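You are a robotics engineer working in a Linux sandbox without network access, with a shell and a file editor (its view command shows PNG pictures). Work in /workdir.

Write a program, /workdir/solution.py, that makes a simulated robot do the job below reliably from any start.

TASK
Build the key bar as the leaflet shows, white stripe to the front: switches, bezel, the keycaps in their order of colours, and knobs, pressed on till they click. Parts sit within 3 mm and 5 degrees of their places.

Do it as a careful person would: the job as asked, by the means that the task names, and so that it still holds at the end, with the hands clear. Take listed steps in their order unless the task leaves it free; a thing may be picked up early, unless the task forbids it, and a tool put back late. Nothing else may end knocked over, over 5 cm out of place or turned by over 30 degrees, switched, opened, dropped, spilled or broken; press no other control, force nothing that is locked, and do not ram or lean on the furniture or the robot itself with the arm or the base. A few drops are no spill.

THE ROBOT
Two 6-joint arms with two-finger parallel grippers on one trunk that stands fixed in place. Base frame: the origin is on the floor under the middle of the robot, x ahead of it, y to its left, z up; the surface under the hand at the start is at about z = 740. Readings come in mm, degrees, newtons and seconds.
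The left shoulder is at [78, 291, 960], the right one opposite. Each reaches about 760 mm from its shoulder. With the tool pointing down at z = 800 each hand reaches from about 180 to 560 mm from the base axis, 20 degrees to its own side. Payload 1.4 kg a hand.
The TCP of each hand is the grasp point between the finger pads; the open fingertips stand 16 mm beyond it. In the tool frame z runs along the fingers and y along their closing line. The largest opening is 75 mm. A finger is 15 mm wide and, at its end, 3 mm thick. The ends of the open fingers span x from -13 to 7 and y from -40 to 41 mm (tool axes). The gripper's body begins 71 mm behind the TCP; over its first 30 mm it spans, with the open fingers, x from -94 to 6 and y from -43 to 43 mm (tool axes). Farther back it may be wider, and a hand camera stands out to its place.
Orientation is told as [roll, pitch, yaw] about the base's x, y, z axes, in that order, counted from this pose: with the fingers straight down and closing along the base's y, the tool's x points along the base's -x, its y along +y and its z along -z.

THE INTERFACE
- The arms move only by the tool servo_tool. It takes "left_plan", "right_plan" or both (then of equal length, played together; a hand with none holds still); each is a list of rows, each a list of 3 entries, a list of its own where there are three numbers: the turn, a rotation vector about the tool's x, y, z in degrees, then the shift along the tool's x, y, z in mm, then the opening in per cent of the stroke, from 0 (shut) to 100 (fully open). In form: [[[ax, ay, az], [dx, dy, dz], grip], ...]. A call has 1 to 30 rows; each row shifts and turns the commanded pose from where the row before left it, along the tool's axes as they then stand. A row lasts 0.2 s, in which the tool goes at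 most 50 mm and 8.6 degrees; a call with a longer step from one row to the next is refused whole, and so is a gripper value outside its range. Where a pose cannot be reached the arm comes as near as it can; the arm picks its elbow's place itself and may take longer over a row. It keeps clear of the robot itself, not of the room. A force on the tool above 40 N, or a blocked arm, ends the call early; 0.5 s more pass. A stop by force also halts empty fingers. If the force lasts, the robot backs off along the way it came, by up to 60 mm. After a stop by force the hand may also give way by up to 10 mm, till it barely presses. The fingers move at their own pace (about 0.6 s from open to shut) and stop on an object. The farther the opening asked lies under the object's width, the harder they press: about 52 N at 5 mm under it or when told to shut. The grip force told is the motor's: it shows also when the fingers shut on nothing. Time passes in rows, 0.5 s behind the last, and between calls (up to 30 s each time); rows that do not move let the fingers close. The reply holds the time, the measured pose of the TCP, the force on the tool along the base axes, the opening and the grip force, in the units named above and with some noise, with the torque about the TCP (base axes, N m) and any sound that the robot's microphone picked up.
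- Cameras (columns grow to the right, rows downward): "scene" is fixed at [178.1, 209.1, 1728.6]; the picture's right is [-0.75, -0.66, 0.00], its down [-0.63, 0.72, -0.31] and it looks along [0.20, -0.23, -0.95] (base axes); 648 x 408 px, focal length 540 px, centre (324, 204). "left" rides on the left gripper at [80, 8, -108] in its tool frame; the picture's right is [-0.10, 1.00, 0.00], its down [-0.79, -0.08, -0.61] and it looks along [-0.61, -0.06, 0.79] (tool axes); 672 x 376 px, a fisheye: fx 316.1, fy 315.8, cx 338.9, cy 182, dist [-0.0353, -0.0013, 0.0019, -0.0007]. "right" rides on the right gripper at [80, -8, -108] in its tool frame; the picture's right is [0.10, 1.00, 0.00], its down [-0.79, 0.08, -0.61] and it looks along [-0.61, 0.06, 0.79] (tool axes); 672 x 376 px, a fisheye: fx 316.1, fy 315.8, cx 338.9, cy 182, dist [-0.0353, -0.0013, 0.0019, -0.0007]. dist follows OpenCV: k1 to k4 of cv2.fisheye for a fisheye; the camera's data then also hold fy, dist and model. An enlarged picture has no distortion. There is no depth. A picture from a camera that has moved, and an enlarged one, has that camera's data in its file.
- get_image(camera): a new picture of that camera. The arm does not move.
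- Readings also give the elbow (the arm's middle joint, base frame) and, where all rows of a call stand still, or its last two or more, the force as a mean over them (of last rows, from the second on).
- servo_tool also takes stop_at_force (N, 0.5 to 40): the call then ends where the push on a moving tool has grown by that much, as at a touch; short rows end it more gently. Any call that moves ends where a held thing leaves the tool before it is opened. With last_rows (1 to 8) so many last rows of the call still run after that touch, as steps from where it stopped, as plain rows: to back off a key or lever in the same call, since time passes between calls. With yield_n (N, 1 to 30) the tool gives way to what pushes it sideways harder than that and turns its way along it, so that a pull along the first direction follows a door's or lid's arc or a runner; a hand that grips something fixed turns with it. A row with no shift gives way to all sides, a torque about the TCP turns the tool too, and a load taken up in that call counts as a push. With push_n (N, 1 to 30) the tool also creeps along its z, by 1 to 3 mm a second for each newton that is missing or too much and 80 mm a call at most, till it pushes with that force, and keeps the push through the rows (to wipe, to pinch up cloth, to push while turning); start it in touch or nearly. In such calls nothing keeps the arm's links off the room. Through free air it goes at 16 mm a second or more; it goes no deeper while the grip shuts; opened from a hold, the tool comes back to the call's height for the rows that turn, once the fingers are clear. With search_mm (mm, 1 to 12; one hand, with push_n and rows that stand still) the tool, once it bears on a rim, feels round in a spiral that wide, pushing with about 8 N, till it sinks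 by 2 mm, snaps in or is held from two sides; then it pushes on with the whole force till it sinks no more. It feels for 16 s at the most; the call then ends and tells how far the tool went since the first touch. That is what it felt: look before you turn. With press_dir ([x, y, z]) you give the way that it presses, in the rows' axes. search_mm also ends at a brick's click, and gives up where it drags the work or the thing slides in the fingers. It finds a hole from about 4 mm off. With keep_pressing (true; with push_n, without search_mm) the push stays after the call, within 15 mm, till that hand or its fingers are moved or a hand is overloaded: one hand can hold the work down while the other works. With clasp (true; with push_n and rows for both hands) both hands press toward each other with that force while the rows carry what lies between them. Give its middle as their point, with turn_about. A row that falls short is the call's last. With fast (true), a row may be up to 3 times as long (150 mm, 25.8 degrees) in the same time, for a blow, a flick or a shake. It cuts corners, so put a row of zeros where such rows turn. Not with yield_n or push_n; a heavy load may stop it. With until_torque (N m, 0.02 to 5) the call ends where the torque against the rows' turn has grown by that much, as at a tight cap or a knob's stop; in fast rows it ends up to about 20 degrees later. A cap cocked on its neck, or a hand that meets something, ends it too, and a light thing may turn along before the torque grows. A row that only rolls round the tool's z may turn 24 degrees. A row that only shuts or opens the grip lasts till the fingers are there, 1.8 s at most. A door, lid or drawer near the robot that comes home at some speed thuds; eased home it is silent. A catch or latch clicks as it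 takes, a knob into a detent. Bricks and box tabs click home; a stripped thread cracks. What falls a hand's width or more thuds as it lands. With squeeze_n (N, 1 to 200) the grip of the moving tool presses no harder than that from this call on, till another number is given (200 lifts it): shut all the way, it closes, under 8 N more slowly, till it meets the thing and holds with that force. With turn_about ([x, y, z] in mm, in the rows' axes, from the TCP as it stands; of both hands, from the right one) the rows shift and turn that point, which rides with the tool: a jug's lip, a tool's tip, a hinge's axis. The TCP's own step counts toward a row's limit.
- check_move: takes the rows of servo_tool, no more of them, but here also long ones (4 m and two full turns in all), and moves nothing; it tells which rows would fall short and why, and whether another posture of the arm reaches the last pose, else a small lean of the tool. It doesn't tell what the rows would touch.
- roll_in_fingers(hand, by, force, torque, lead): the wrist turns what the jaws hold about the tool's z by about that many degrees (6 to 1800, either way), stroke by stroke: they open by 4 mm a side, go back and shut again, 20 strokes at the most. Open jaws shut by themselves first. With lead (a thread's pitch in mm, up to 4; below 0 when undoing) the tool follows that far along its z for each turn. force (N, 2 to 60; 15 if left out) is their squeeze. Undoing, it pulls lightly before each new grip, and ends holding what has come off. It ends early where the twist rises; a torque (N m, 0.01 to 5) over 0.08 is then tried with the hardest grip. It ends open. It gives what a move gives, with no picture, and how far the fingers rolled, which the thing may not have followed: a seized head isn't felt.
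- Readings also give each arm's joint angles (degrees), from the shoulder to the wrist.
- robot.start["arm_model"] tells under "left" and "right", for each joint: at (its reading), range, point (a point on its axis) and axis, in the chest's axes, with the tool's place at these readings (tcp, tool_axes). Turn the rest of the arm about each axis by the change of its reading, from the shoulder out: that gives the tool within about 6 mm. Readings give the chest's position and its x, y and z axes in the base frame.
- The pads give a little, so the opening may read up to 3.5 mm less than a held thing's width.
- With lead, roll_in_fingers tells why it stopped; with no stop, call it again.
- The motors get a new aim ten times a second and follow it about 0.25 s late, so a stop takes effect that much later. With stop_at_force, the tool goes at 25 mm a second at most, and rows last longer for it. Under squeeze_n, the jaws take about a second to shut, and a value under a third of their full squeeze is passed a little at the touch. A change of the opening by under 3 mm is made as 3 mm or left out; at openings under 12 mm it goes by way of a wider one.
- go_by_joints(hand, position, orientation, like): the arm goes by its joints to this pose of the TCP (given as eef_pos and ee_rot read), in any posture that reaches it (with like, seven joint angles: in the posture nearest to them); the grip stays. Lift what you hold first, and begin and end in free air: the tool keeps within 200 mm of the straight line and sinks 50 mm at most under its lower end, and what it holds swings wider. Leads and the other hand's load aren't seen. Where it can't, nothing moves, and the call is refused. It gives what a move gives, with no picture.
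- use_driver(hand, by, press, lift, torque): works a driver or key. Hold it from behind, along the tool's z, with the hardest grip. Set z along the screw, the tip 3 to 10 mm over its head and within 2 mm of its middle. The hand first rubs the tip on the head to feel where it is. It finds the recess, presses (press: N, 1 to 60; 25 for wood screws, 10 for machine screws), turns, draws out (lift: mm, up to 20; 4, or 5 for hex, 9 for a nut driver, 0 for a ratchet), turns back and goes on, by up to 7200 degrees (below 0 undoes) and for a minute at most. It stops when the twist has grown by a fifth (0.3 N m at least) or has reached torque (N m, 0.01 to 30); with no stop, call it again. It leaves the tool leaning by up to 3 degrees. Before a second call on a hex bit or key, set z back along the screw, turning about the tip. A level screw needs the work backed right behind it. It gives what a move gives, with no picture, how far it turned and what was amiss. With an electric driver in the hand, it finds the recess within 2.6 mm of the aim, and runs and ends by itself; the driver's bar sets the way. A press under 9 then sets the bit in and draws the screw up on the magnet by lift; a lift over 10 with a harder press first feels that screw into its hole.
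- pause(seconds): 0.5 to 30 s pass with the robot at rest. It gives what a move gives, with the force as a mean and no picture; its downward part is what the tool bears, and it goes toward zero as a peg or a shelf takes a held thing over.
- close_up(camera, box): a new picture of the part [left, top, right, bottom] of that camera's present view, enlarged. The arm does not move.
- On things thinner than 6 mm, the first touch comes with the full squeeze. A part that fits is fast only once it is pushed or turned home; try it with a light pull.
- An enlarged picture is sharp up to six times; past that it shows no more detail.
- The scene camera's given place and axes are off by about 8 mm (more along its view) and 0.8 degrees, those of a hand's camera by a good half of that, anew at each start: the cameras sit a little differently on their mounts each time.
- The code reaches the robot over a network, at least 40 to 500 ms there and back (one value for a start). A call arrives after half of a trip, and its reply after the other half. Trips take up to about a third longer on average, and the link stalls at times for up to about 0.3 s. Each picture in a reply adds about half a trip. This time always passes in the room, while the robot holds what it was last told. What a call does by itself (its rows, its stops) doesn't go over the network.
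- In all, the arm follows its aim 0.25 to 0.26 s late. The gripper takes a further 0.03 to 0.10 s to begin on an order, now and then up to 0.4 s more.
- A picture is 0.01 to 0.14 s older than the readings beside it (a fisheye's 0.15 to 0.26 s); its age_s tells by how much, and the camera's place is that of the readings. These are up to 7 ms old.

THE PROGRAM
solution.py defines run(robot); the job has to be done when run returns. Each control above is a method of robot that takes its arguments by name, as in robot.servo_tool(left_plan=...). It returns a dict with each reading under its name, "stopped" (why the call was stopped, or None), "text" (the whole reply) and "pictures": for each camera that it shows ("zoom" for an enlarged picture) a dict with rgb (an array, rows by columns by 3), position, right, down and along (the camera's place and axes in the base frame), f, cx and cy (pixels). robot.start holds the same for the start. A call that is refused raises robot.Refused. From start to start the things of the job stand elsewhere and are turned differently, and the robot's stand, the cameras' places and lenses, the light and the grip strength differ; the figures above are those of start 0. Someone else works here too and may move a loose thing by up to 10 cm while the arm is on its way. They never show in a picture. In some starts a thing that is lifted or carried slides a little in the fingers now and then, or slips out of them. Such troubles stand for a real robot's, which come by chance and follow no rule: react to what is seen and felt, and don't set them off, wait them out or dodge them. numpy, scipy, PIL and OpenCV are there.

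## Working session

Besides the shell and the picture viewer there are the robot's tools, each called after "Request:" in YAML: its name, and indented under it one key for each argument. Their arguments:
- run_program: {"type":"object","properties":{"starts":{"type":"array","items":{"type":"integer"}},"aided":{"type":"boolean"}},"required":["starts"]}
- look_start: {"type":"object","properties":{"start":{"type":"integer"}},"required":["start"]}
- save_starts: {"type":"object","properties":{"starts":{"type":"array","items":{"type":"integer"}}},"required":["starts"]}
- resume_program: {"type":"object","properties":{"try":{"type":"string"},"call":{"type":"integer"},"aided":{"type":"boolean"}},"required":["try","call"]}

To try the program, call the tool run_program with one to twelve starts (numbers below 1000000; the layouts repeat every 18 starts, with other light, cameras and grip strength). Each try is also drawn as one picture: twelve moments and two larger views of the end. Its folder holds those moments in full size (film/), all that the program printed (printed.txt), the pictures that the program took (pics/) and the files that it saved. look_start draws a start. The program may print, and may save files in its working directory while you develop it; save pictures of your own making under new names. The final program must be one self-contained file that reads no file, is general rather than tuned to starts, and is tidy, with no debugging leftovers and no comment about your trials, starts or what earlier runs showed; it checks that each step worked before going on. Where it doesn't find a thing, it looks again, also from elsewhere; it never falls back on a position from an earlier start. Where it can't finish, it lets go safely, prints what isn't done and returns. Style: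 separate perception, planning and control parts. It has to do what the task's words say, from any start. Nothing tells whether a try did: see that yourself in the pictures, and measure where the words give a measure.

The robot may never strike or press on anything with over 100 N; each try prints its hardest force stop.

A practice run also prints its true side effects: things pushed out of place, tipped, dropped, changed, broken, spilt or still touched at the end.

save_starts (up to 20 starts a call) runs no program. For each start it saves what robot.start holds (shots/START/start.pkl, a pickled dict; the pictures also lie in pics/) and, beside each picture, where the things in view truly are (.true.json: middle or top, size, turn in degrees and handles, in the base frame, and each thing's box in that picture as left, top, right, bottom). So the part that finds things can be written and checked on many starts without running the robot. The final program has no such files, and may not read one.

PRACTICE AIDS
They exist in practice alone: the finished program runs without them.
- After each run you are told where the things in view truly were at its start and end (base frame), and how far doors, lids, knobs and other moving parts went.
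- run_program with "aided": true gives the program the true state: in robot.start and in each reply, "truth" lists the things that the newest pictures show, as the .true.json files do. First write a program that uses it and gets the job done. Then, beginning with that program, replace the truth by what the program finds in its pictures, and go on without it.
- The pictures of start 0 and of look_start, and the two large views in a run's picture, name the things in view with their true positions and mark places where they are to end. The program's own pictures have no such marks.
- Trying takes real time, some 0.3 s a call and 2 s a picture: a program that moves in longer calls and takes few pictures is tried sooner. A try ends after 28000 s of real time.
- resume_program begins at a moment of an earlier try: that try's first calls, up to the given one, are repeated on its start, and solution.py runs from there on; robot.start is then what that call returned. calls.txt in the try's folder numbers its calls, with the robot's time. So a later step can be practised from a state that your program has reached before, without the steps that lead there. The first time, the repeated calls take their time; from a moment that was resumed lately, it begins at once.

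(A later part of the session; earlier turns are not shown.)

```bash
cd /workdir && cat src/c_vision.py src/d_topview.py
```

```text
# ======================================================================================
# Perception: pictures, and fitting a shape's edges to them
# ======================================================================================

class Picture:
    """One picture with its camera; `pose` is the camera's place in the base frame."""

    def __init__(self, data, pose=None):
        self.rgb = data["rgb"]
        self.focal = np.array([data["f"], data.get("fy", data["f"])], float)
        self.centre = np.array([data["cx"], data["cy"]], float)
        self.distortion = data.get("dist")
        axes = from_axes([data["right"], data["down"], data["along"]])
        self.pose = make_pose(data["position"], axes) if pose is None else pose
        self.size = np.array(self.rgb.shape[1::-1])
        self._colours = {}

    @property
    def eye(self):
        return self.pose[:3, 3]

    def colours(self, blur=0.6):
        """The picture in Lab, smoothed and brought to a standard brightness."""
        blur = round(2 ** (round(2 * np.log2(max(blur, 0.6))) / 2), 2)
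        if blur not in self._colours:
            gain = np.clip(190 / np.percentile(self.rgb[::4, ::4].max(2), 85), 0.9, 1.8)
            scaled = np.minimum(self.rgb * np.float32(gain / 255), 1)
            self._colours[blur] = cv2.GaussianBlur(cv2.cvtColor(scaled, cv2.COLOR_RGB2Lab), (0, 0), blur)
        return self._colours[blur]

    def _bend(self, angle):
        k = self.distortion
        return angle * (1 + k[0] * angle ** 2 + k[1] * angle ** 4 + k[2] * angle ** 6 + k[3] * angle ** 8)

    def project(self, points):
        local = (np.asarray(points, float) - self.eye) @ self.pose[:3, :3]
        if self.distortion is None:
            return local[..., :2] / np.maximum(local[..., 2:], 1.0) * self.focal + self.centre
        radius = np.maximum(np.hypot(local[..., 0], local[..., 1]), 1e-9)
        bent = self._bend(np.minimum(np.arctan2(radius, local[..., 2]), 1.6))
        return local[..., :2] * (bent / radius)[..., None] * self.focal + self.centre

    def scale_at(self, point):
        """Pixels per millimetre at that point."""
        offset = np.asarray(point) - self.eye
        depth = offset @ self.pose[:3, 2] if self.distortion is None else norm(offset)
        return self.focal[0] / max(depth, 30.0)

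    def contains(self, pixels, margin=3):
        inside = ((pixels > margin) & (pixels < self.size - margin)).all(-1)
        if self.distortion is not None:
            inside &= np.linalg.norm(pixels - self.centre, axis=-1) < 315 - margin
        return inside


def sample(image, pixels):
    """Bilinear values at a two-dimensional array of pixel positions."""
    grid = (pixels - 0.5).astype(np.float32)
    return cv2.remap(image, grid[..., 0], grid[..., 1], cv2.INTER_LINEAR, borderMode=cv2.BORDER_REPLICATE)


def hidden_by(planes, eye, points, margin):
    """Which points a convex solid, grown by the margin, hides from the eye."""
    start = planes[:, :3] @ eye + planes[:, 3] - margin
    rate = (points - eye) @ planes[:, :3].T
    cross = -start / np.where(np.abs(rate) < 1e-9, 1e-9, rate)
    enter = np.where(rate < 0, cross, -np.inf).max(1)
    leave = np.where(rate >= 0, cross, np.inf).min(1)
    return (enter < leave) & (enter < 1) & (leave > 0)


def unhidden(picture, points, blockers):
    """Which points (base frame) none of the blockers, pairs of shape and pose, hides."""
    free = np.ones(len(points), bool)
    for shape, pose in blockers:
        back = inverse(pose)
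        eye, local = carry(back, picture.eye), carry(back, points)
        for _, planes in shape.solids:
            free &= ~hidden_by(planes, eye, local, 0.4)
    return free


@dataclass
class EdgePoints:
    points: np.ndarray
    tangents: np.ndarray
    cues: np.ndarray

    def __len__(self):
        return len(self.points)

    def in_picture(self, picture, pose):
        """Pixel positions and outward normals."""
        pixels = picture.project(carry(pose, self.points))
        along = picture.project(carry(pose, self.points + 0.01 * self.tangents)) - pixels
        along /= np.linalg.norm(along, axis=1, keepdims=True) + 1e-12
        return pixels, np.c_[-along[:, 1], along[:, 0]]


def visible_edges(picture, shape, pose, blockers=(), most=700):
    """Evenly spaced points on those edges of the shape that the picture should show."""
    eye = carry(inverse(pose), picture.eye)
    starts, ends, cues = shape.edges_seen_from(eye)
    first, last = picture.project(carry(pose, starts)), picture.project(carry(pose, ends))
    marks = np.r_[0, np.cumsum(np.minimum(np.linalg.norm(last - first, axis=1), 900))]
    spacing = max(1.5, marks[-1] / most)
    spots = np.arange(spacing / 2, marks[-1], spacing)
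    index = np.searchsorted(marks, spots) - 1
    spans = (ends - starts)[index]
    points = starts[index] + spans * ((spots - marks[index]) / np.diff(marks)[index])[:, None]
    placed = carry(pose, points)
    keep = picture.contains(picture.project(placed)) & unhidden(picture, placed, blockers)
    for _, planes in shape.solids:
        keep &= ~hidden_by(planes, eye, points, -0.25)
    tangents = spans / np.linalg.norm(spans, axis=1, keepdims=True)
    return EdgePoints(points[keep], tangents[keep], cues[index][keep])


def response(change, cues):
    """How strongly a change of colour agrees with the cue; a cue of zero takes any change."""
    return np.where(cues.any(-1), (change * cues).sum(-1), 0.7 * np.linalg.norm(change, axis=-1))


def find_edges(picture, pixels, normals, cues, reach):
    """The offset along each normal to the best edge within reach (pixels), and its strength."""
    step = max(0.5, reach / 10)
    image = picture.colours(step)
    offsets = np.arange(-np.ceil(reach / step) - 3, np.ceil(reach / step) + 4) * step
    line = pixels[:, None] + offsets[None, :, None] * normals[:, None]
    aside = np.c_[normals[:, 1], -normals[:, 0]][:, None] * 2 * step
    profile = (sample(image, line - aside) + sample(image, line) + sample(image, line + aside)) / 3
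    strength = response(profile[:, 4:] - profile[:, :-4], cues[:, None])
    before, here, after = strength[:, :-2], strength[:, 1:-1], strength[:, 2:]
    offsets = offsets[3:-3]
    merit = np.sqrt(np.maximum(here, 0)) * np.exp(-0.5 * (offsets / reach) ** 2)
    merit *= (here >= before) & (here >= after)
    best = (np.arange(len(pixels)), merit.argmax(1))
    curve = np.minimum(before[best] - 2 * here[best] + after[best], -1e-6)
    fine = np.clip(0.5 * (before[best] - after[best]) / curve, -0.5, 0.5)
    return offsets[best[1]] + fine * step, np.where(merit[best] > 0, here[best], 0)


@dataclass
class Fit:
    """A fitted pose, the share of the expected edges that were found, their length in mm,
    and the information matrix of a step in the base axes."""
    pose: np.ndarray
    support: float = 0.0
    length: float = 0.0
    information: np.ndarray = None

    @property
    def merit(self):
        """The length found, less a share of the length missed."""
        return self.length * (1.3 - 0.3 / max(self.support, 0.01))


def prior_of(shifts, turns, axes=np.eye(3)):
    """The information matrix of a guess that may be this far off along and about the axes."""
    both = np.kron(np.eye(2), axes[:3, :3])
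    return both @ np.diag(1 / np.r_[shifts, turns] ** 2) @ both.T


WEAKEST_EDGE = 1.5


def fit_shape(picture, shape, guess, prior, blockers=(), reach=2.0, start=None):
    """Moves the shape till its edges lie on the picture's, which are first sought within reach (mm)."""
    pose = guess if start is None else start
    scale = picture.scale_at(pose[:3, 3])
    ranges = [max(reach * scale, 3.0)]
    while ranges[-1] > 3.0:
        ranges.append(max(ranges[-1] * 0.6, 3.0))
    for pixels_off in ranges + [3.0]:
        edges = visible_edges(picture, shape, pose, blockers)
        if len(edges) < 12:
            return Fit(pose)
        pixels, normals = edges.in_picture(picture, pose)
        offsets, strength = find_edges(picture, pixels, normals, edges.cues, pixels_off)
        found = pixels + offsets[:, None] * normals
        trust = np.clip(strength / WEAKEST_EDGE - 1, 0, 1) * 12 / len(edges) / (pixels_off / 10) ** 2
        for width in (0.6, 0.4, 0.25, 0.2):
            points = carry(pose, edges.points)
            errors = ((picture.project(points + 0.01 * np.eye(4, 3)[:, None]) - found) * normals).sum(2)
            error, gradient = errors[3], (errors[:3] - errors[3]).T / 0.01
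            slopes = np.c_[gradient, np.radians(np.cross(points - pose[:3, 3], gradient))].T
            weighted = slopes * (trust / (1 + (error / (width * pixels_off)) ** 2))
            information = weighted @ slopes.T + prior
            pose = moved(pose, -np.linalg.solve(information, weighted @ error + prior @ outer_step(guess, pose)))
    agrees = (np.abs(error) < max(1.0, 0.2 * scale)) & (strength > WEAKEST_EDGE)
    gaps = np.linalg.norm(np.diff(edges.points, axis=0), axis=1)
    return Fit(pose, float(agrees.mean()), float(agrees.sum() * np.median(gaps)), information)


def promising_starts(picture, shape, guesses, blockers, radius, count):
    """The best few pairs of a guess and a level shift of it, and the step between the shifts tried."""
    scale = picture.scale_at(guesses[0][:3, 3])
    step = max(radius / 7, 1.5 / scale)
    line = np.arange(-np.round(radius / step), np.round(radius / step) + 1) * step
    shifts = lattice(line, line, [0])
    image = picture.colours(0.5 * step * scale)
    ranked = []
    for guess in guesses:
        edges = visible_edges(picture, shape, guess, blockers, most=220)
        if len(edges) < 8:
            continue
        across = edges.in_picture(picture, guess)[1] * max(0.7 * step * scale, 1.0)
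        pixels = picture.project(carry(guess, edges.points)[None] + shifts[:, None])
        change = sample(image, pixels + across) - sample(image, pixels - across)
        scores = (np.tanh(response(change, edges.cues[None]) / 8) * picture.contains(pixels)).mean(1)
        ranked += [(scores[i], guess, shift(*shifts[i]) @ guess) for i in np.argsort(-scores)[:25]]
    chosen = []
    for _, guess, start in sorted(ranked, key=lambda entry: -entry[0]):
        steps = [outer_step(start, other) for _, other in chosen]
        if all(norm(apart[:3]) > 2.5 * step or norm(apart[3:]) > 16 for apart in steps):
            chosen.append((guess, start))
        if len(chosen) == count:
            break
    return chosen, step


def search_shape(picture, shape, guesses, prior, blockers=(), radius=8.0, count=3):
    """Fits the shape from the most promising poses round the guesses and keeps the best fit."""
    starts, step = promising_starts(picture, shape, guesses, blockers, radius, count)
    fits = [fit_shape(picture, shape, guess, prior, blockers, max(1.0, 1.5 * step), start) for guess, start in starts]
    return max(fits, key=lambda fit: fit.merit, default=Fit(guesses[0]))


def swivelled(pose, angles):
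    """The pose turned about the vertical by each of the angles."""
    return [moved(pose, np.array([0, 0, 0, 0, 0, angle])) for angle in angles]
# ======================================================================================
# Perception: telling things by their colour in a view from above
# ======================================================================================

CELL = 1.5
GRID = np.dstack(np.meshgrid(np.arange(170, 880, CELL), np.arange(-640, 640, CELL), [TABLE + 6], indexing="ij"))

# Each hue as log(red / green) and log(blue / green), counted from the mat's own.
HUES = dict(mat=(0, 0), red=(0.9, 0.07), orange=(0.47, -0.6), yellow=(0.08, -0.9), green=(-0.66, -0.37),
            blue=(-0.45, 0.66), brown=(0.3, -0.1), pink=(0.3, 0.25), grey=(-0.08, 0.14),
            mint=(-0.45, 0.02), teal=(-0.7, 0.25))


def tints(rgb):
    """log(red / green), log(blue / green) and log brightness."""
    logs = np.log(rgb.astype(np.float32) + 8)
    return np.stack([logs[..., 0] - logs[..., 1], logs[..., 2] - logs[..., 1], logs.mean(-1)], -1)


def mat_tint(values):
    """The usual tint among those values that could be the tan mat's."""
    tan = (np.abs(values[:, 0] - 0.1) < 0.13) & (np.abs(values[:, 1] + 0.2) < 0.14) & (values[:, 2] > 4.3)
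    return np.median(values[tan] if tan.sum() > 50 else values, axis=0)


def distances_to(mask):
    return np.minimum(cv2.distanceTransform((~mask).astype(np.uint8), cv2.DIST_L2, 5), 1000) * CELL


def grown(mask, distance):
    return distances_to(mask) <= distance


def smoothed(mask, gaps, specks):
    """The mask with its narrow gaps filled and its thin specks taken away."""
    return grown(~grown(~grown(mask, gaps / 2), gaps / 2 + specks / 2), specks / 2)


def cells_of(points):
    """The grid's row and column for each point."""
    index = np.round((np.asarray(points)[..., :2] - GRID[0, 0, :2]) / CELL).astype(int)
    return tuple(np.moveaxis(np.clip(index, 0, np.array(GRID.shape[:2]) - 1), -1, 0))


def footprint(*groups):
    """The cells under the convex outline of each group of points."""
    mask = np.zeros(GRID.shape[:2], np.uint8)
    for points in groups:
        cv2.fillConvexPoly(mask, cv2.convexHull(np.stack(cells_of(points)[::-1], -1).astype(np.int32)), 1)
    return mask > 0


def regions(mask, smallest, largest=np.inf):
    """The mask's connected parts of such an area, each as a mask."""
    _, labels, boxes, _ = cv2.connectedComponentsWithStats(mask.astype(np.uint8))
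    areas = boxes[1:, 4] * CELL ** 2
    return [labels == 1 + index for index in np.flatnonzero((areas > smallest) & (areas < largest))]


def outward_of(mask):
    """The cells that lie beside the mask's or farther from the robot's midline."""
    mask = cv2.dilate(mask.astype(np.uint8), np.ones((121, 9), np.uint8)) > 0
    right, left = np.split(mask, [cells_of((0, 0))[1]], axis=1)
    return np.hstack([np.maximum.accumulate(right[:, ::-1], 1)[:, ::-1], np.maximum.accumulate(left, 1)])


@dataclass
class Patch:
    """A patch of colour: the rectangle round it, the height of what it lies on, and what it could be."""
    pose: np.ndarray
    size: np.ndarray
    support: float
    kinds: list


class TopView:
    """A picture laid flat on the table, with a mask for each hue."""

    def __init__(self, picture, blockers):
        pixels = picture.project(GRID)
        coarse = GRID[::4, ::4]
        free = unhidden(picture, coarse.reshape(-1, 3), blockers).reshape(coarse.shape[:2])
        hidden = np.kron(~free, np.ones((4, 4), bool))[:GRID.shape[0], :GRID.shape[1]]
        self.slant = np.linalg.norm(GRID - picture.eye, axis=2) / (picture.eye[2] - TABLE)
        self.seen = picture.contains(pixels) & (self.slant < 2.1) & ~grown(hidden, 12)
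        values = tints(sample(picture.rgb, pixels))
        self.tints = values - mat_tint(values[self.seen])
        nearest = np.argmin([np.hypot(*(self.tints[..., :2] - hue).transpose(2, 0, 1)) for hue in HUES.values()], 0)
        self.masks = {name: (nearest == index) & self.seen for index, name in enumerate(HUES)}
        brightness = self.tints[..., 2]
        self.masks["dark"] = self.mask("grey", "mat") & (brightness < -0.9)
        self.masks["white"] = self.masks["grey"] & (brightness > -0.12)
        self.masks["mat"] &= ~self.masks["dark"]
        self.masks["grey"] &= ~self.mask("dark", "white")
        self.foreign = outward_of(smoothed(smoothed(self.mask("mint", "teal"), 0, 16), 90, 40))
        paper = smoothed(smoothed(self.masks["white"], 6, 18), 80, 50)
        self.paper = footprint(*(GRID[part] for part in regions(paper, 3000)))

    def mask(self, *names):
        return np.any([self.masks[name] for name in names], axis=0)

    def patches(self, mask, smallest, largest, kinds):
        """The mask's patches of such an area, but none on the leaflet or on a neighbouring mat."""
        elsewhere, found = self.foreign | grown(self.paper, 15) | (np.abs(GRID[..., 0] - 520) > 290), []
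        for inside in regions(mask, smallest, largest):
            centre, size, angle = cv2.minAreaRect(GRID[inside][:, :2].astype(np.float32))
            pose = make_pose((*centre, TABLE + 6), (0, 0, angle + (90 if size[1] > size[0] else 0)))
            pink = max(self.masks["pink"][cells_of(carry(pose, circle(radius, 0)))].mean() for radius in (8, 16))
            if elsewhere[inside].mean() < 0.3:
                found.append(Patch(pose, np.sort(size)[::-1], HOLDER if pink > 0.35 else TABLE, kinds))
        return found

    def candidates(self, covered, thorough):
        """Patches that could be parts; `covered` tells whether the bezel lies on the case."""
        hues = {CASE: ["brown", "grey", "dark", *CAPS]} if covered else {CASE: ["grey"], BEZEL: ["brown"]}
        found, pale = [], self.mask("white", "dark") | self.masks["grey"] & grown(self.masks["white"], 6)
        for kind, names in hues.items():
            solid = smoothed(smoothed(self.mask(*names), 3, 5), 26, 28)
            found += [patch for patch in self.patches(solid, 6000, 26000, [kind])
                      if 185 < patch.size[0] < 290 and patch.size[1] < 130]
            pale &= ~grown(solid, 3)
        for colour in set(CAPS) - {"white"}:
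            found += self.patches(smoothed(self.masks[colour], 3, 7), 120, 1200, [CAPS[colour]])
        near_white = grown(smoothed(self.masks["white"], 0, 3), 14) & (self.slant < 1.55)
        return found + [patch for patch in self.patches(smoothed(pale, 8, 8), 110, 1500, [SWITCH, KNOB, CAPS["white"]])
                        if patch.size[0] < 60 and (thorough or near_white[cells_of(patch.pose[:3, 3])])]

    def front_edge(self):
        """How clearly the table's bright front edge shows, and how far ahead it lies for each column."""
        light = cv2.GaussianBlur(self.tints[..., 2], (0, 0), 1.0)
        drop = np.where(self.seen & np.roll(self.seen, 5, 0), np.clip(light - np.roll(light, 5, 0), -0.1, 0.2), 0)
        columns = np.flatnonzero(np.abs(GRID[0, :, 1]) < 400)[::3]
        rows = np.flatnonzero((GRID[:, 0, 0] > 200) & (GRID[:, 0, 0] < 460))
        slopes = np.tan(np.radians(np.arange(-6, 6.1, 0.5)))
        lifts = np.round(slopes[:, None] * GRID[0, columns, 1] / CELL).astype(int)
        scores = drop[np.maximum(rows[None, :, None] + lifts[:, None], 0), columns].mean(2)
        slope, row = np.unravel_index(scores.argmax(), scores.shape)
        return float(scores.max()), GRID[rows[row], 0, 0] + slopes[slope] * GRID[0, :, 1]
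```

```bash
cd /workdir && cat src/e_things.py src/f_kinematics.py
```

```text
# ======================================================================================
# Perception: recognising things, and measuring them from near
# ======================================================================================

@dataclass(eq=False)
class Thing:
    """A part that lies loose, or the case with what has been fitted to it."""
    kind: Kind
    shape: Shape
    pose: np.ndarray
    support: float

    @property
    def upright(self):
        return tilt_of(self.pose) < 25

    @property
    def middle(self):
        return carry(self.pose, self.shape.middle)

    @property
    def corners(self):
        return carry(self.pose, self.shape.corners)

    @property
    def frame(self):
        """A level frame with the thing's own y: at its origin or, if it is tipped, under its middle."""
        position = self.pose[:3, 3] if self.upright else (*self.middle[:2], self.corners[:, 2].min())
        return make_pose(position, (0, 0, bearing(self.pose[:3, 1]) - 90))

    def resting_pose(self, eye):
        """The pose in which it looks the same from the eye and rests on its support."""
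        return settled(self.shape, levelled(self.pose) if self.upright else self.pose, eye, self.support)

    @property
    def holds(self):
        return self.kind.holds if self.upright else [Hold(0, (0, 180), self.kind.holds[0].width, (2.5, 13), False)]


def settled(shape, pose, eye, support):
    """The pose slid along the line of sight till the shape rests at the support's height."""
    ray = carry(pose, shape.middle) - eye
    gap = carry(pose, shape.corners)[:, 2].min() - support
    return shift(*(-ray * gap / ray[2])) @ pose


def convincing(fit, kind):
    return fit.support > 0.55 and fit.length > (200 if kind.long else 25)


def try_as(picture, patch, thing, tips, blockers):
    """Fits the thing to the patch, tipped by any of these angles."""
    shape, kind = thing.shape, thing.kind
    yaws = (-5, 0, 5) if kind.long else range(0, 360 if any(tips) else kind.period, 15)
    guesses = [settled(shape, patch.pose @ turn(z=yaw) @ turn(y=tip) @ shift(*-shape.middle), picture.eye, thing.support)
               for tip in tips for yaw in yaws]
    prior = prior_of((20, 20, 8), (8, 8, 10) if any(tips) else (3, 3, 10))
    fit = search_shape(picture, shape, guesses, prior, blockers, 21 if kind.long else 9, 4 if any(tips) else 3)
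    return fit_shape(picture, shape, fit.pose, prior, blockers, 1.0) if fit.support > 0.4 else fit


def recognise(picture, patch, shape_of_bar, blockers):
    """The thing that explains the patch best, with its fit; upright things are tried first."""
    thing, best = None, Fit(patch.pose)
    for kind, tips in [(kind, [0]) for kind in patch.kinds] + [(kind, kind.tipped) for kind in patch.kinds if kind.tipped]:
        if best.support > (0.7 if any(tips) and tilt_of(best.pose) < 7 else 0.85):
            break
        support = TABLE if kind is CASE else patch.support
        shape = shape_of_bar if kind is CASE else kind.shape if any(tips) else kind.shape_on(support)
        trial = Thing(kind, shape, patch.pose, support)
        fit = try_as(picture, patch, trial, tips, blockers)
        if convincing(fit, kind) and fit.merit > best.merit:
            thing, best, trial.pose = trial, fit, fit.pose
    log("   seen", patch.pose[:2, 3], patch.support, patch.kinds[0].name, "->", thing and thing.kind.name, round(best.support, 2), round(best.length), round(tilt_of(best.pose)))  #DEV
    shot("seen", picture, [(thing.shape, best.pose)] if thing else [(Shape().add_line(rectangle(*patch.size, 0), UP), patch.pose)], blockers, best.support < 0.7, patch=patch)  #DEV
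    return thing and (thing, best)


def stripe_evidence(picture, case, blockers):
    """Up to 1 if the stripe is where this pose of the case has it, down to -1 if it is on the other side."""
    eye = carry(inverse(case), picture.eye)
    side = np.sign(eye[1])
    points = carry(case, lattice((-10.2, -3.5), [side * BAR_WIDTH / 2], np.arange(-45, 46, 3))[:, ::-1])
    pixels = picture.project(points)
    shown = (picture.contains(pixels) & unhidden(picture, points, blockers)).reshape(2, -1).all(0)
    if abs(eye[1]) - BAR_WIDTH / 2 < 0.3 * norm(eye) or shown.mean() < 0.5:
        return 0.0
    stripe, above = sample(picture.colours(), pixels.reshape(2, -1, 2))[:, shown, 0]
    log("   stripe", side, round((abs(eye[1]) - 24) / norm(eye), 2), np.median(stripe), np.median(above))  #DEV
    return float(-side * np.clip(np.median(stripe - above) / 8 - 1, -1, 1))


def find_again(picture, thing, blockers, radius):
    """Fits a thing that should lie within that radius of where it was last seen."""
    turns = (0,) if radius < 5 else (-3, 0, 3) if thing.kind.long else (-10, 0, 10)
    lean = 0.7 if thing.upright else 4
    for height in (1.2, 6):
        prior = prior_of((radius, radius, height), (lean, lean, 1 + radius / 2))
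        fit = search_shape(picture, thing.shape, swivelled(thing.pose, turns), prior, blockers, radius)
        if convincing(fit, thing.kind):
            break
    return fit


def find_in_hand(picture, shape, tool, held, blockers):
    """Fits a held part; tells also whether it has slid away from where it was held."""
    steady = fit_shape(picture, shape, tool @ held, prior_of((0.25, 0.25, 0.25), (0.7, 0.7, 1.5), tool), blockers, 1.0)
    if steady.support > 0.8:
        return steady, False
    guesses = [tool @ shift(z=slide) @ held for slide in range(-4, 9, 2)]
    slid = search_shape(picture, shape, guesses, prior_of((1, 0.3, 1.5), (0.7, 3, 1.5), tool), blockers, 2.5, 5)
    return (slid, True) if slid.merit > 1.3 * steady.merit + 3 else (steady, False)


# ======================================================================================
# Perception: the scene as a whole
# ======================================================================================

@dataclass(eq=False)
class Sighting:
    """A thing as one view shows it; `seen` is its pose in the tool's frame."""
    thing: Thing
    fit: Fit
    seen: np.ndarray
    stripe: float


@dataclass(eq=False)
class View:
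    """A hand camera's whole picture with the things recognised in it."""
    hand: object
    read_joints: np.ndarray
    picture: Picture
    gripper: Shape
    sightings: list = field(default_factory=list)

    def top_view(self):
        """Places the picture and its things by the hand's present calibration."""
        tool = self.hand.arm.forward(self.read_joints + self.hand.offsets)
        self.picture.pose = tool @ self.hand.mount
        for sighting in self.sightings:
            sighting.thing.pose = tool @ sighting.seen
        return TopView(self.picture, [(self.gripper, tool)])


class Scene:
    """The case (`bar`), the loose parts, the heights of all else, and the mat's free ground."""

    def __init__(self, views):
        tops = [view.top_view() for view in views]
        seen, mat, pink, paper, foreign = np.any(
            [(top.seen, top.masks["mat"], top.masks["pink"], top.paper, top.foreign) for top in tops], 0)
        holders = footprint(*(GRID[part] for part in regions(smoothed(smoothed(pink & ~mat, 0, 6), 34, 20), 1000)))
        ranked = sorted(((sighting, view.picture) for view in views for sighting in view.sightings),
                        key=lambda pair: -pair[0].fit.support ** 3 * pair[1].scale_at(pair[0].thing.middle))
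        for sighting, picture in ranked:
            self.put_down(sighting.thing, picture.eye, holders)
        self.bar, self.loose = self.turned_by_stripe([s for s, _ in ranked if s.thing.kind is CASE]), []
        for sighting, picture in ranked:
            if self.is_new(sighting.thing, picture) and not (foreign | paper)[cells_of(sighting.thing.middle)]:
                self.loose.append(sighting.thing)
        holders |= footprint(*(thing.corners for thing in self.loose if thing.kind is BEZEL and thing.support == HOLDER))
        explained = grown(footprint(*(thing.corners for thing in self.things)) | holders, 20)
        unknown = smoothed(seen & ~mat & ~explained, 0, 10)
        paper &= ~footprint(*(thing.corners for thing in self.things))
        self.fixtures = np.select([paper, unknown, holders],
                                  [TABLE + 15 + 2 * distances_to(~paper), TABLE + 18, HOLDER - 0.6], TABLE).astype(np.float32)
        self.ground = smoothed(seen, 30, 0) & ~grown(foreign, 10) & (GRID[..., 0] > self.front_edge(tops) + 5)

    @staticmethod
    def put_down(thing, eye, holders):
        """Moves a sighted thing along the line of sight onto the table or the holder that it lies on."""
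        if not thing.kind.long:
            shape = thing.kind.shape
            inside = [holders[cells_of(carry(settled(shape, thing.pose, eye, height), shape.middle))]
                      for height in (TABLE, HOLDER)]
            thing.support = HOLDER if (any if thing.upright else all)(inside) else TABLE
            thing.shape = thing.kind.shape_on(thing.support) if thing.upright else shape
        thing.pose = thing.resting_pose(eye)

    @staticmethod
    def turned_by_stripe(sightings):
        """The best sighting of the case, turned as the stripe tells; None if that is in doubt."""
        if not sightings:
            return None
        bar = sightings[0].thing
        evidence = sum(sighting.stripe * np.sign(sighting.thing.pose[:3, 0] @ bar.pose[:3, 0]) for sighting in sightings)
        bar.pose = bar.pose @ turn(z=180 * (evidence < 0))
        return bar if abs(evidence) > 0.7 else None

    def is_new(self, thing, picture):
        """Whether this is a loose part that has not been listed yet."""
        listed = any(norm(other.middle[:2] - thing.middle[:2]) < 15 or other.kind is thing.kind not in (SWITCH, KNOB)
                     for other in self.loose)
        on_bar = self.bar and not unhidden(picture, thing.middle[None], [(self.bar.shape, self.bar.pose)])[0]
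        return not (thing.kind is CASE or listed or on_bar)

    @property
    def things(self):
        return self.loose + ([self.bar] if self.bar else [])

    def front_edge(self, tops):
        """Where the table begins; if that does not show clearly, at the nearest of the things."""
        clearness, edge = max((top.front_edge() for top in tops), key=lambda found: found[0])
        corners = np.vstack([thing.corners for thing in self.things] + [GRID[-1, 0]])
        log("   edge", round(clearness, 2), np.mean(edge))  #DEV
        if clearness < 0.05 or (corners[:, 0] < edge[cells_of(corners)[1]] - 10).any():
            return corners[:, 0].min()
        return edge

    def heights(self, without=(), margin=0.0):
        """The height at each cell, with everything grown by the margin and these things left out."""
        heights = self.fixtures.copy()
        for thing in set(self.things) - set(without):
            for vertices, _ in thing.shape.solids:
                corners = carry(thing.pose, vertices)
                heights = np.maximum(heights, footprint(corners) * np.float32(corners[:, 2].max()))
        return cv2.dilate(heights, cv2.getStructuringElement(cv2.MORPH_ELLIPSE, (2 * round(margin / CELL) + 1,) * 2))

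    def room_on_mat(self, without=(), edge_bonus=20.0):
        """How far each cell is from the nearest obstacle; the mat's edge may be that much nearer."""
        room = np.minimum(distances_to(self.heights(without) > TABLE + 1), distances_to(~self.ground) + edge_bonus)
        return room * self.ground
# ======================================================================================
# Planning: the arms' kinematics and their calibration
# ======================================================================================

class Kinematics:
    """One arm: a turning base, three parallel joints, and a wrist that swings and rolls."""

    JOINTS = [0, 1, 3, 4, 5, 6]
    LEVEL = np.array([0.0, 0.0, 90.0, 0.0, 90.0, 0.0])
    STIFFNESS = np.radians([80.0, 80.0, 80.0, 10.0, 10.0, 10.0])

    def __init__(self, start, side):
        model = start["arm_model"][side]
        self.footing = np.eye(4)
        chest = make_pose(start["chest position"], from_axes(start["chest axes"]))
        self.limits = np.array(model["range"])[self.JOINTS]
        self.reference = np.array(model["at"])[self.JOINTS]
        self.points = carry(chest, np.array(model["point"])[self.JOINTS])
        self.axes = np.array([chest[:3, :3] @ unit(axis) for axis in np.array(model["axis"])[self.JOINTS]])
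        self.tool = chest @ make_pose(model["tcp"], from_axes(model["tool_axes"]))
        self.tool, self.points, self.axes = self.chain(self.LEVEL)
        self.reference = self.LEVEL
        self.base, shoulder, elbow, wrist, swing = self.points[:5]
        self.shoulder = np.array([shoulder[0] - self.base[0], shoulder[2]])
        self.upper_arm, self.forearm = norm(elbow - shoulder), norm(wrist - elbow)
        self.forearm_rise = np.arctan2(wrist[2] - elbow[2], wrist[0] - elbow[0])
        self.wrist_link = swing[0] - wrist[0]
        self.wrist_centre = carry(inverse(self.tool), [swing[0], swing[1], wrist[2]])
        self.signs = np.sign([self.axes[0, 2], self.axes[4, 2], self.axes[5, 0]])

    def chain(self, joints):
        """The tool's pose, and each joint's point and axis."""
        link, points, axes = self.footing, [], []
        for point, axis, angle in zip(self.points, self.axes, joints - self.reference):
            points.append(carry(link, point))
            axes.append(link[:3, :3] @ axis)
            spin = rotation(axis * angle)
            link = link @ make_pose(point - spin @ point, spin)
        return link @ self.tool, np.array(points), np.array(axes)

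    def forward(self, joints):
        return self.chain(joints)[0]

    def solve(self, poses):
        """Joint angles for one pose or an array of them, and the reach that is to spare (mm)."""
        poses = inverse(self.footing) @ np.asarray(poses)
        centre = poses[..., :3, :3] @ self.wrist_centre + poses[..., :3, 3]
        x, y = centre[..., 0] - self.base[0], centre[..., 1] - self.base[1]
        yaw = np.arctan2(y, x)
        turned = poses[..., :3, :3] @ self.tool[:3, :3].T
        cos, sin = np.cos(yaw)[..., None], np.sin(yaw)[..., None]
        ahead = cos * turned[..., 0, :] + sin * turned[..., 1, :]
        aside = cos * turned[..., 1, :] - sin * turned[..., 0, :]
        pitch = np.arctan2(-turned[..., 2, 0], ahead[..., 0])
        out = np.hypot(x, y) - self.shoulder[0] - self.wrist_link * np.cos(pitch)
        rise = centre[..., 2] - self.shoulder[1] + self.wrist_link * np.sin(pitch)
        longest = self.upper_arm + self.forearm - 2
        span = np.minimum(np.hypot(out, rise), longest)
        cosine = (span ** 2 - self.upper_arm ** 2 - self.forearm ** 2) / (2 * self.upper_arm * self.forearm)
        bend = np.arccos(np.clip(cosine, -1, 1))
        lean = np.arctan2(out, rise) - np.arctan2(self.forearm * np.sin(bend),
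                                                  self.upper_arm + self.forearm * np.cos(bend))
        elbow = bend + self.forearm_rise - np.pi / 2
        joints = np.stack([self.signs[0] * yaw, lean, elbow, pitch - lean - elbow,
                           self.signs[1] * np.arcsin(np.clip(aside[..., 0], -1, 1)),
                           self.signs[2] * np.arctan2(-aside[..., 2], aside[..., 1])], -1)
        return np.degrees(joints) + self.LEVEL, longest - np.hypot(out, rise)

    def room(self, poses):
        """How far each pose is from the nearest limit, in degrees of a joint or mm of reach."""
        joints, spare = self.solve(poses)
        to_limits = np.minimum(joints - self.limits[:, 0], self.limits[:, 1] - joints).min(-1)
        return np.minimum(to_limits, spare)

    def joints_for(self, poses):
        return self.solve(poses)[0]

    def yielding(self, joints, force, point=(0, 0, 16)):
        """How far the joints' aims have to lead for the tool to push with that force at that point."""
        tool, points, axes = self.chain(joints)
        return np.cross(axes, carry(tool, point) - points) @ np.asarray(force, float) / 1000 / self.STIFFNESS

    def station(self, radius, inward, height, tilt, roll):
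        """A pose of the tool at that distance from the arm's base, swung inward and tilted outward."""
        side = np.sign(self.base[1])
        return (shift(*self.base[:2]) @ turn(z=-side * inward) @ shift(radius, 0, height)
                @ turn(z=side * roll) @ POINTING_DOWN @ turn(y=-tilt))

    @staticmethod
    def vertical(pose, rise, pace=20.0):
        count = int(abs(rise) / pace) + 1
        return [shift(z=rise * step / count) @ pose for step in range(1, count + 1)] if abs(rise) > 1 else []

    def swing(self, first, last, pace=40.0):
        """Poses along an arc round the arm's base; what is level at both ends stays level."""
        ends = np.array([first[:3, 3], last[:3, 3]]) - self.base * (1, 1, 0)
        polar = np.array([(norm(end[:2]), bearing(end), end[2]) for end in ends])
        rolls = [wrapped(bearing(pose[:3, 1]) - 90 - angle) + angle for pose, angle in zip((first, last), polar[:, 1])]
        yaw = rolls[1] - rolls[0]
        lean = own_step(turn(z=yaw) @ first, last)[3:]
        count = int(max(norm(ends[1] - ends[0]), 6.5 * abs(yaw), 6.5 * norm(lean)) / pace) + 1
        poses = []
        for share in np.arange(1, count + 1) / count:
            radius, angle, height = polar[0] + share * (polar[1] - polar[0])
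            position = carry(shift(*self.base[:2]) @ turn(z=angle), (radius, 0, height))
            poses.append(make_pose(position, rotation(UP * yaw * share) @ first[:3, :3] @ rotation(lean * share)))
        return poses

    def route(self, start, end, points):
        """Poses along a way that rises till these points of the tool clear all parts, swings across, and sinks."""
        first, last = (shift(z=max(TRAVEL_HEIGHT - carry(pose, points)[:, 2].min(), 0)) @ pose for pose in (start, end))
        return (self.vertical(start, first[2, 3] - start[2, 3]) + self.swing(first, last)
                + self.vertical(last, end[2, 3] - last[2, 3]))


TRAVEL_HEIGHT = TABLE + 60


class Calibration:
    """Finds how each arm's joints and footing differ from their readings.

    It goes by the hand cameras' views of the things that are one of a kind and lie level at a known height.
    """

    EXPECTED = np.array([0, 0, 0, 0, 0, 0, 0, 0, 2, 0, -1.1])
    SPREAD = np.array([1, 1.5, 1.5, 2.5, 2.5, 2.5, 7, 4, 3, 0.4, 0.4])

    def __init__(self, hands, views):
        self.hands, self.views, self.marks = hands, views, {}
        rows = [self.row_for(index, sighting) for index, view in enumerate(views) for sighting in view.sightings
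                if sighting.thing.upright and sighting.thing.kind not in (SWITCH, KNOB)]
        if not rows:
            raise Setback("none of the parts is in view")
        self.view_index, self.mark_index, self.seen, self.weights = (np.array(column) for column in zip(*rows))

    def row_for(self, index, sighting):
        thing, eye = sighting.thing, self.views[index].picture.eye
        mark = self.marks.setdefault(thing.kind, thing.resting_pose(eye))
        apart = heading(mark) - heading(thing.pose)
        doubt = np.r_[(thing.middle - eye) * (0.003 if thing.kind.long else 0.015), 0, 0, 0]
        scatter = np.diag([1, 1, 1] + [0.3 if thing.kind.long else 3] * 3) ** 2
        covariance = 0.5 * np.linalg.inv(sighting.fit.information) + scatter + np.outer(doubt, doubt)
        return (index, list(self.marks).index(thing.kind), sighting.seen @ turn(z=apart - wrapped(apart, thing.kind.period)),
                np.linalg.inv(np.linalg.cholesky(covariance)))

    @staticmethod
    def footing(hand, errors):
        return make_pose(hand.model.base + errors[6:9], (*errors[9:], 0)) @ shift(*-hand.model.base)

    def split(self, values):
        errors, moves = np.split(values, [len(self.hands) * len(self.EXPECTED)])
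        return dict(zip(self.hands, self.EXPECTED + self.SPREAD * errors.reshape(len(self.hands), -1))), moves.reshape(-1, 3)

    def misfits(self, values):
        errors, moves = self.split(values)
        tools = np.array([self.footing(view.hand, errors[view.hand])
                          @ view.hand.model.forward(view.read_joints + errors[view.hand][:6]) for view in self.views])
        marks = np.array([moved(mark, np.array([x, y, 0, 0, 0, angle]))
                          for mark, (x, y, angle) in zip(self.marks.values(), moves)])
        steps = outer_step(marks[self.mark_index], tools[self.view_index] @ self.seen)
        return np.r_[values[:-moves.size], moves.ravel() / 200, (self.weights @ steps[..., None]).ravel()]

    def apply(self):
        values = np.zeros(len(self.hands) * len(self.EXPECTED) + 3 * len(self.marks))
        result = least_squares(self.misfits, values, loss="soft_l1", max_nfev=20)
        result = least_squares(self.misfits, result.x, loss="cauchy", f_scale=2, max_nfev=10)
        for hand, errors in self.split(result.x)[0].items():
            hand.offsets, hand.arm.footing = errors[:6], self.footing(hand, errors)
            log("calibration", hand.side, errors, len(self.seen), result.fun[-6 * len(self.seen):].reshape(-1, 6).std(0))  #DEV
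```

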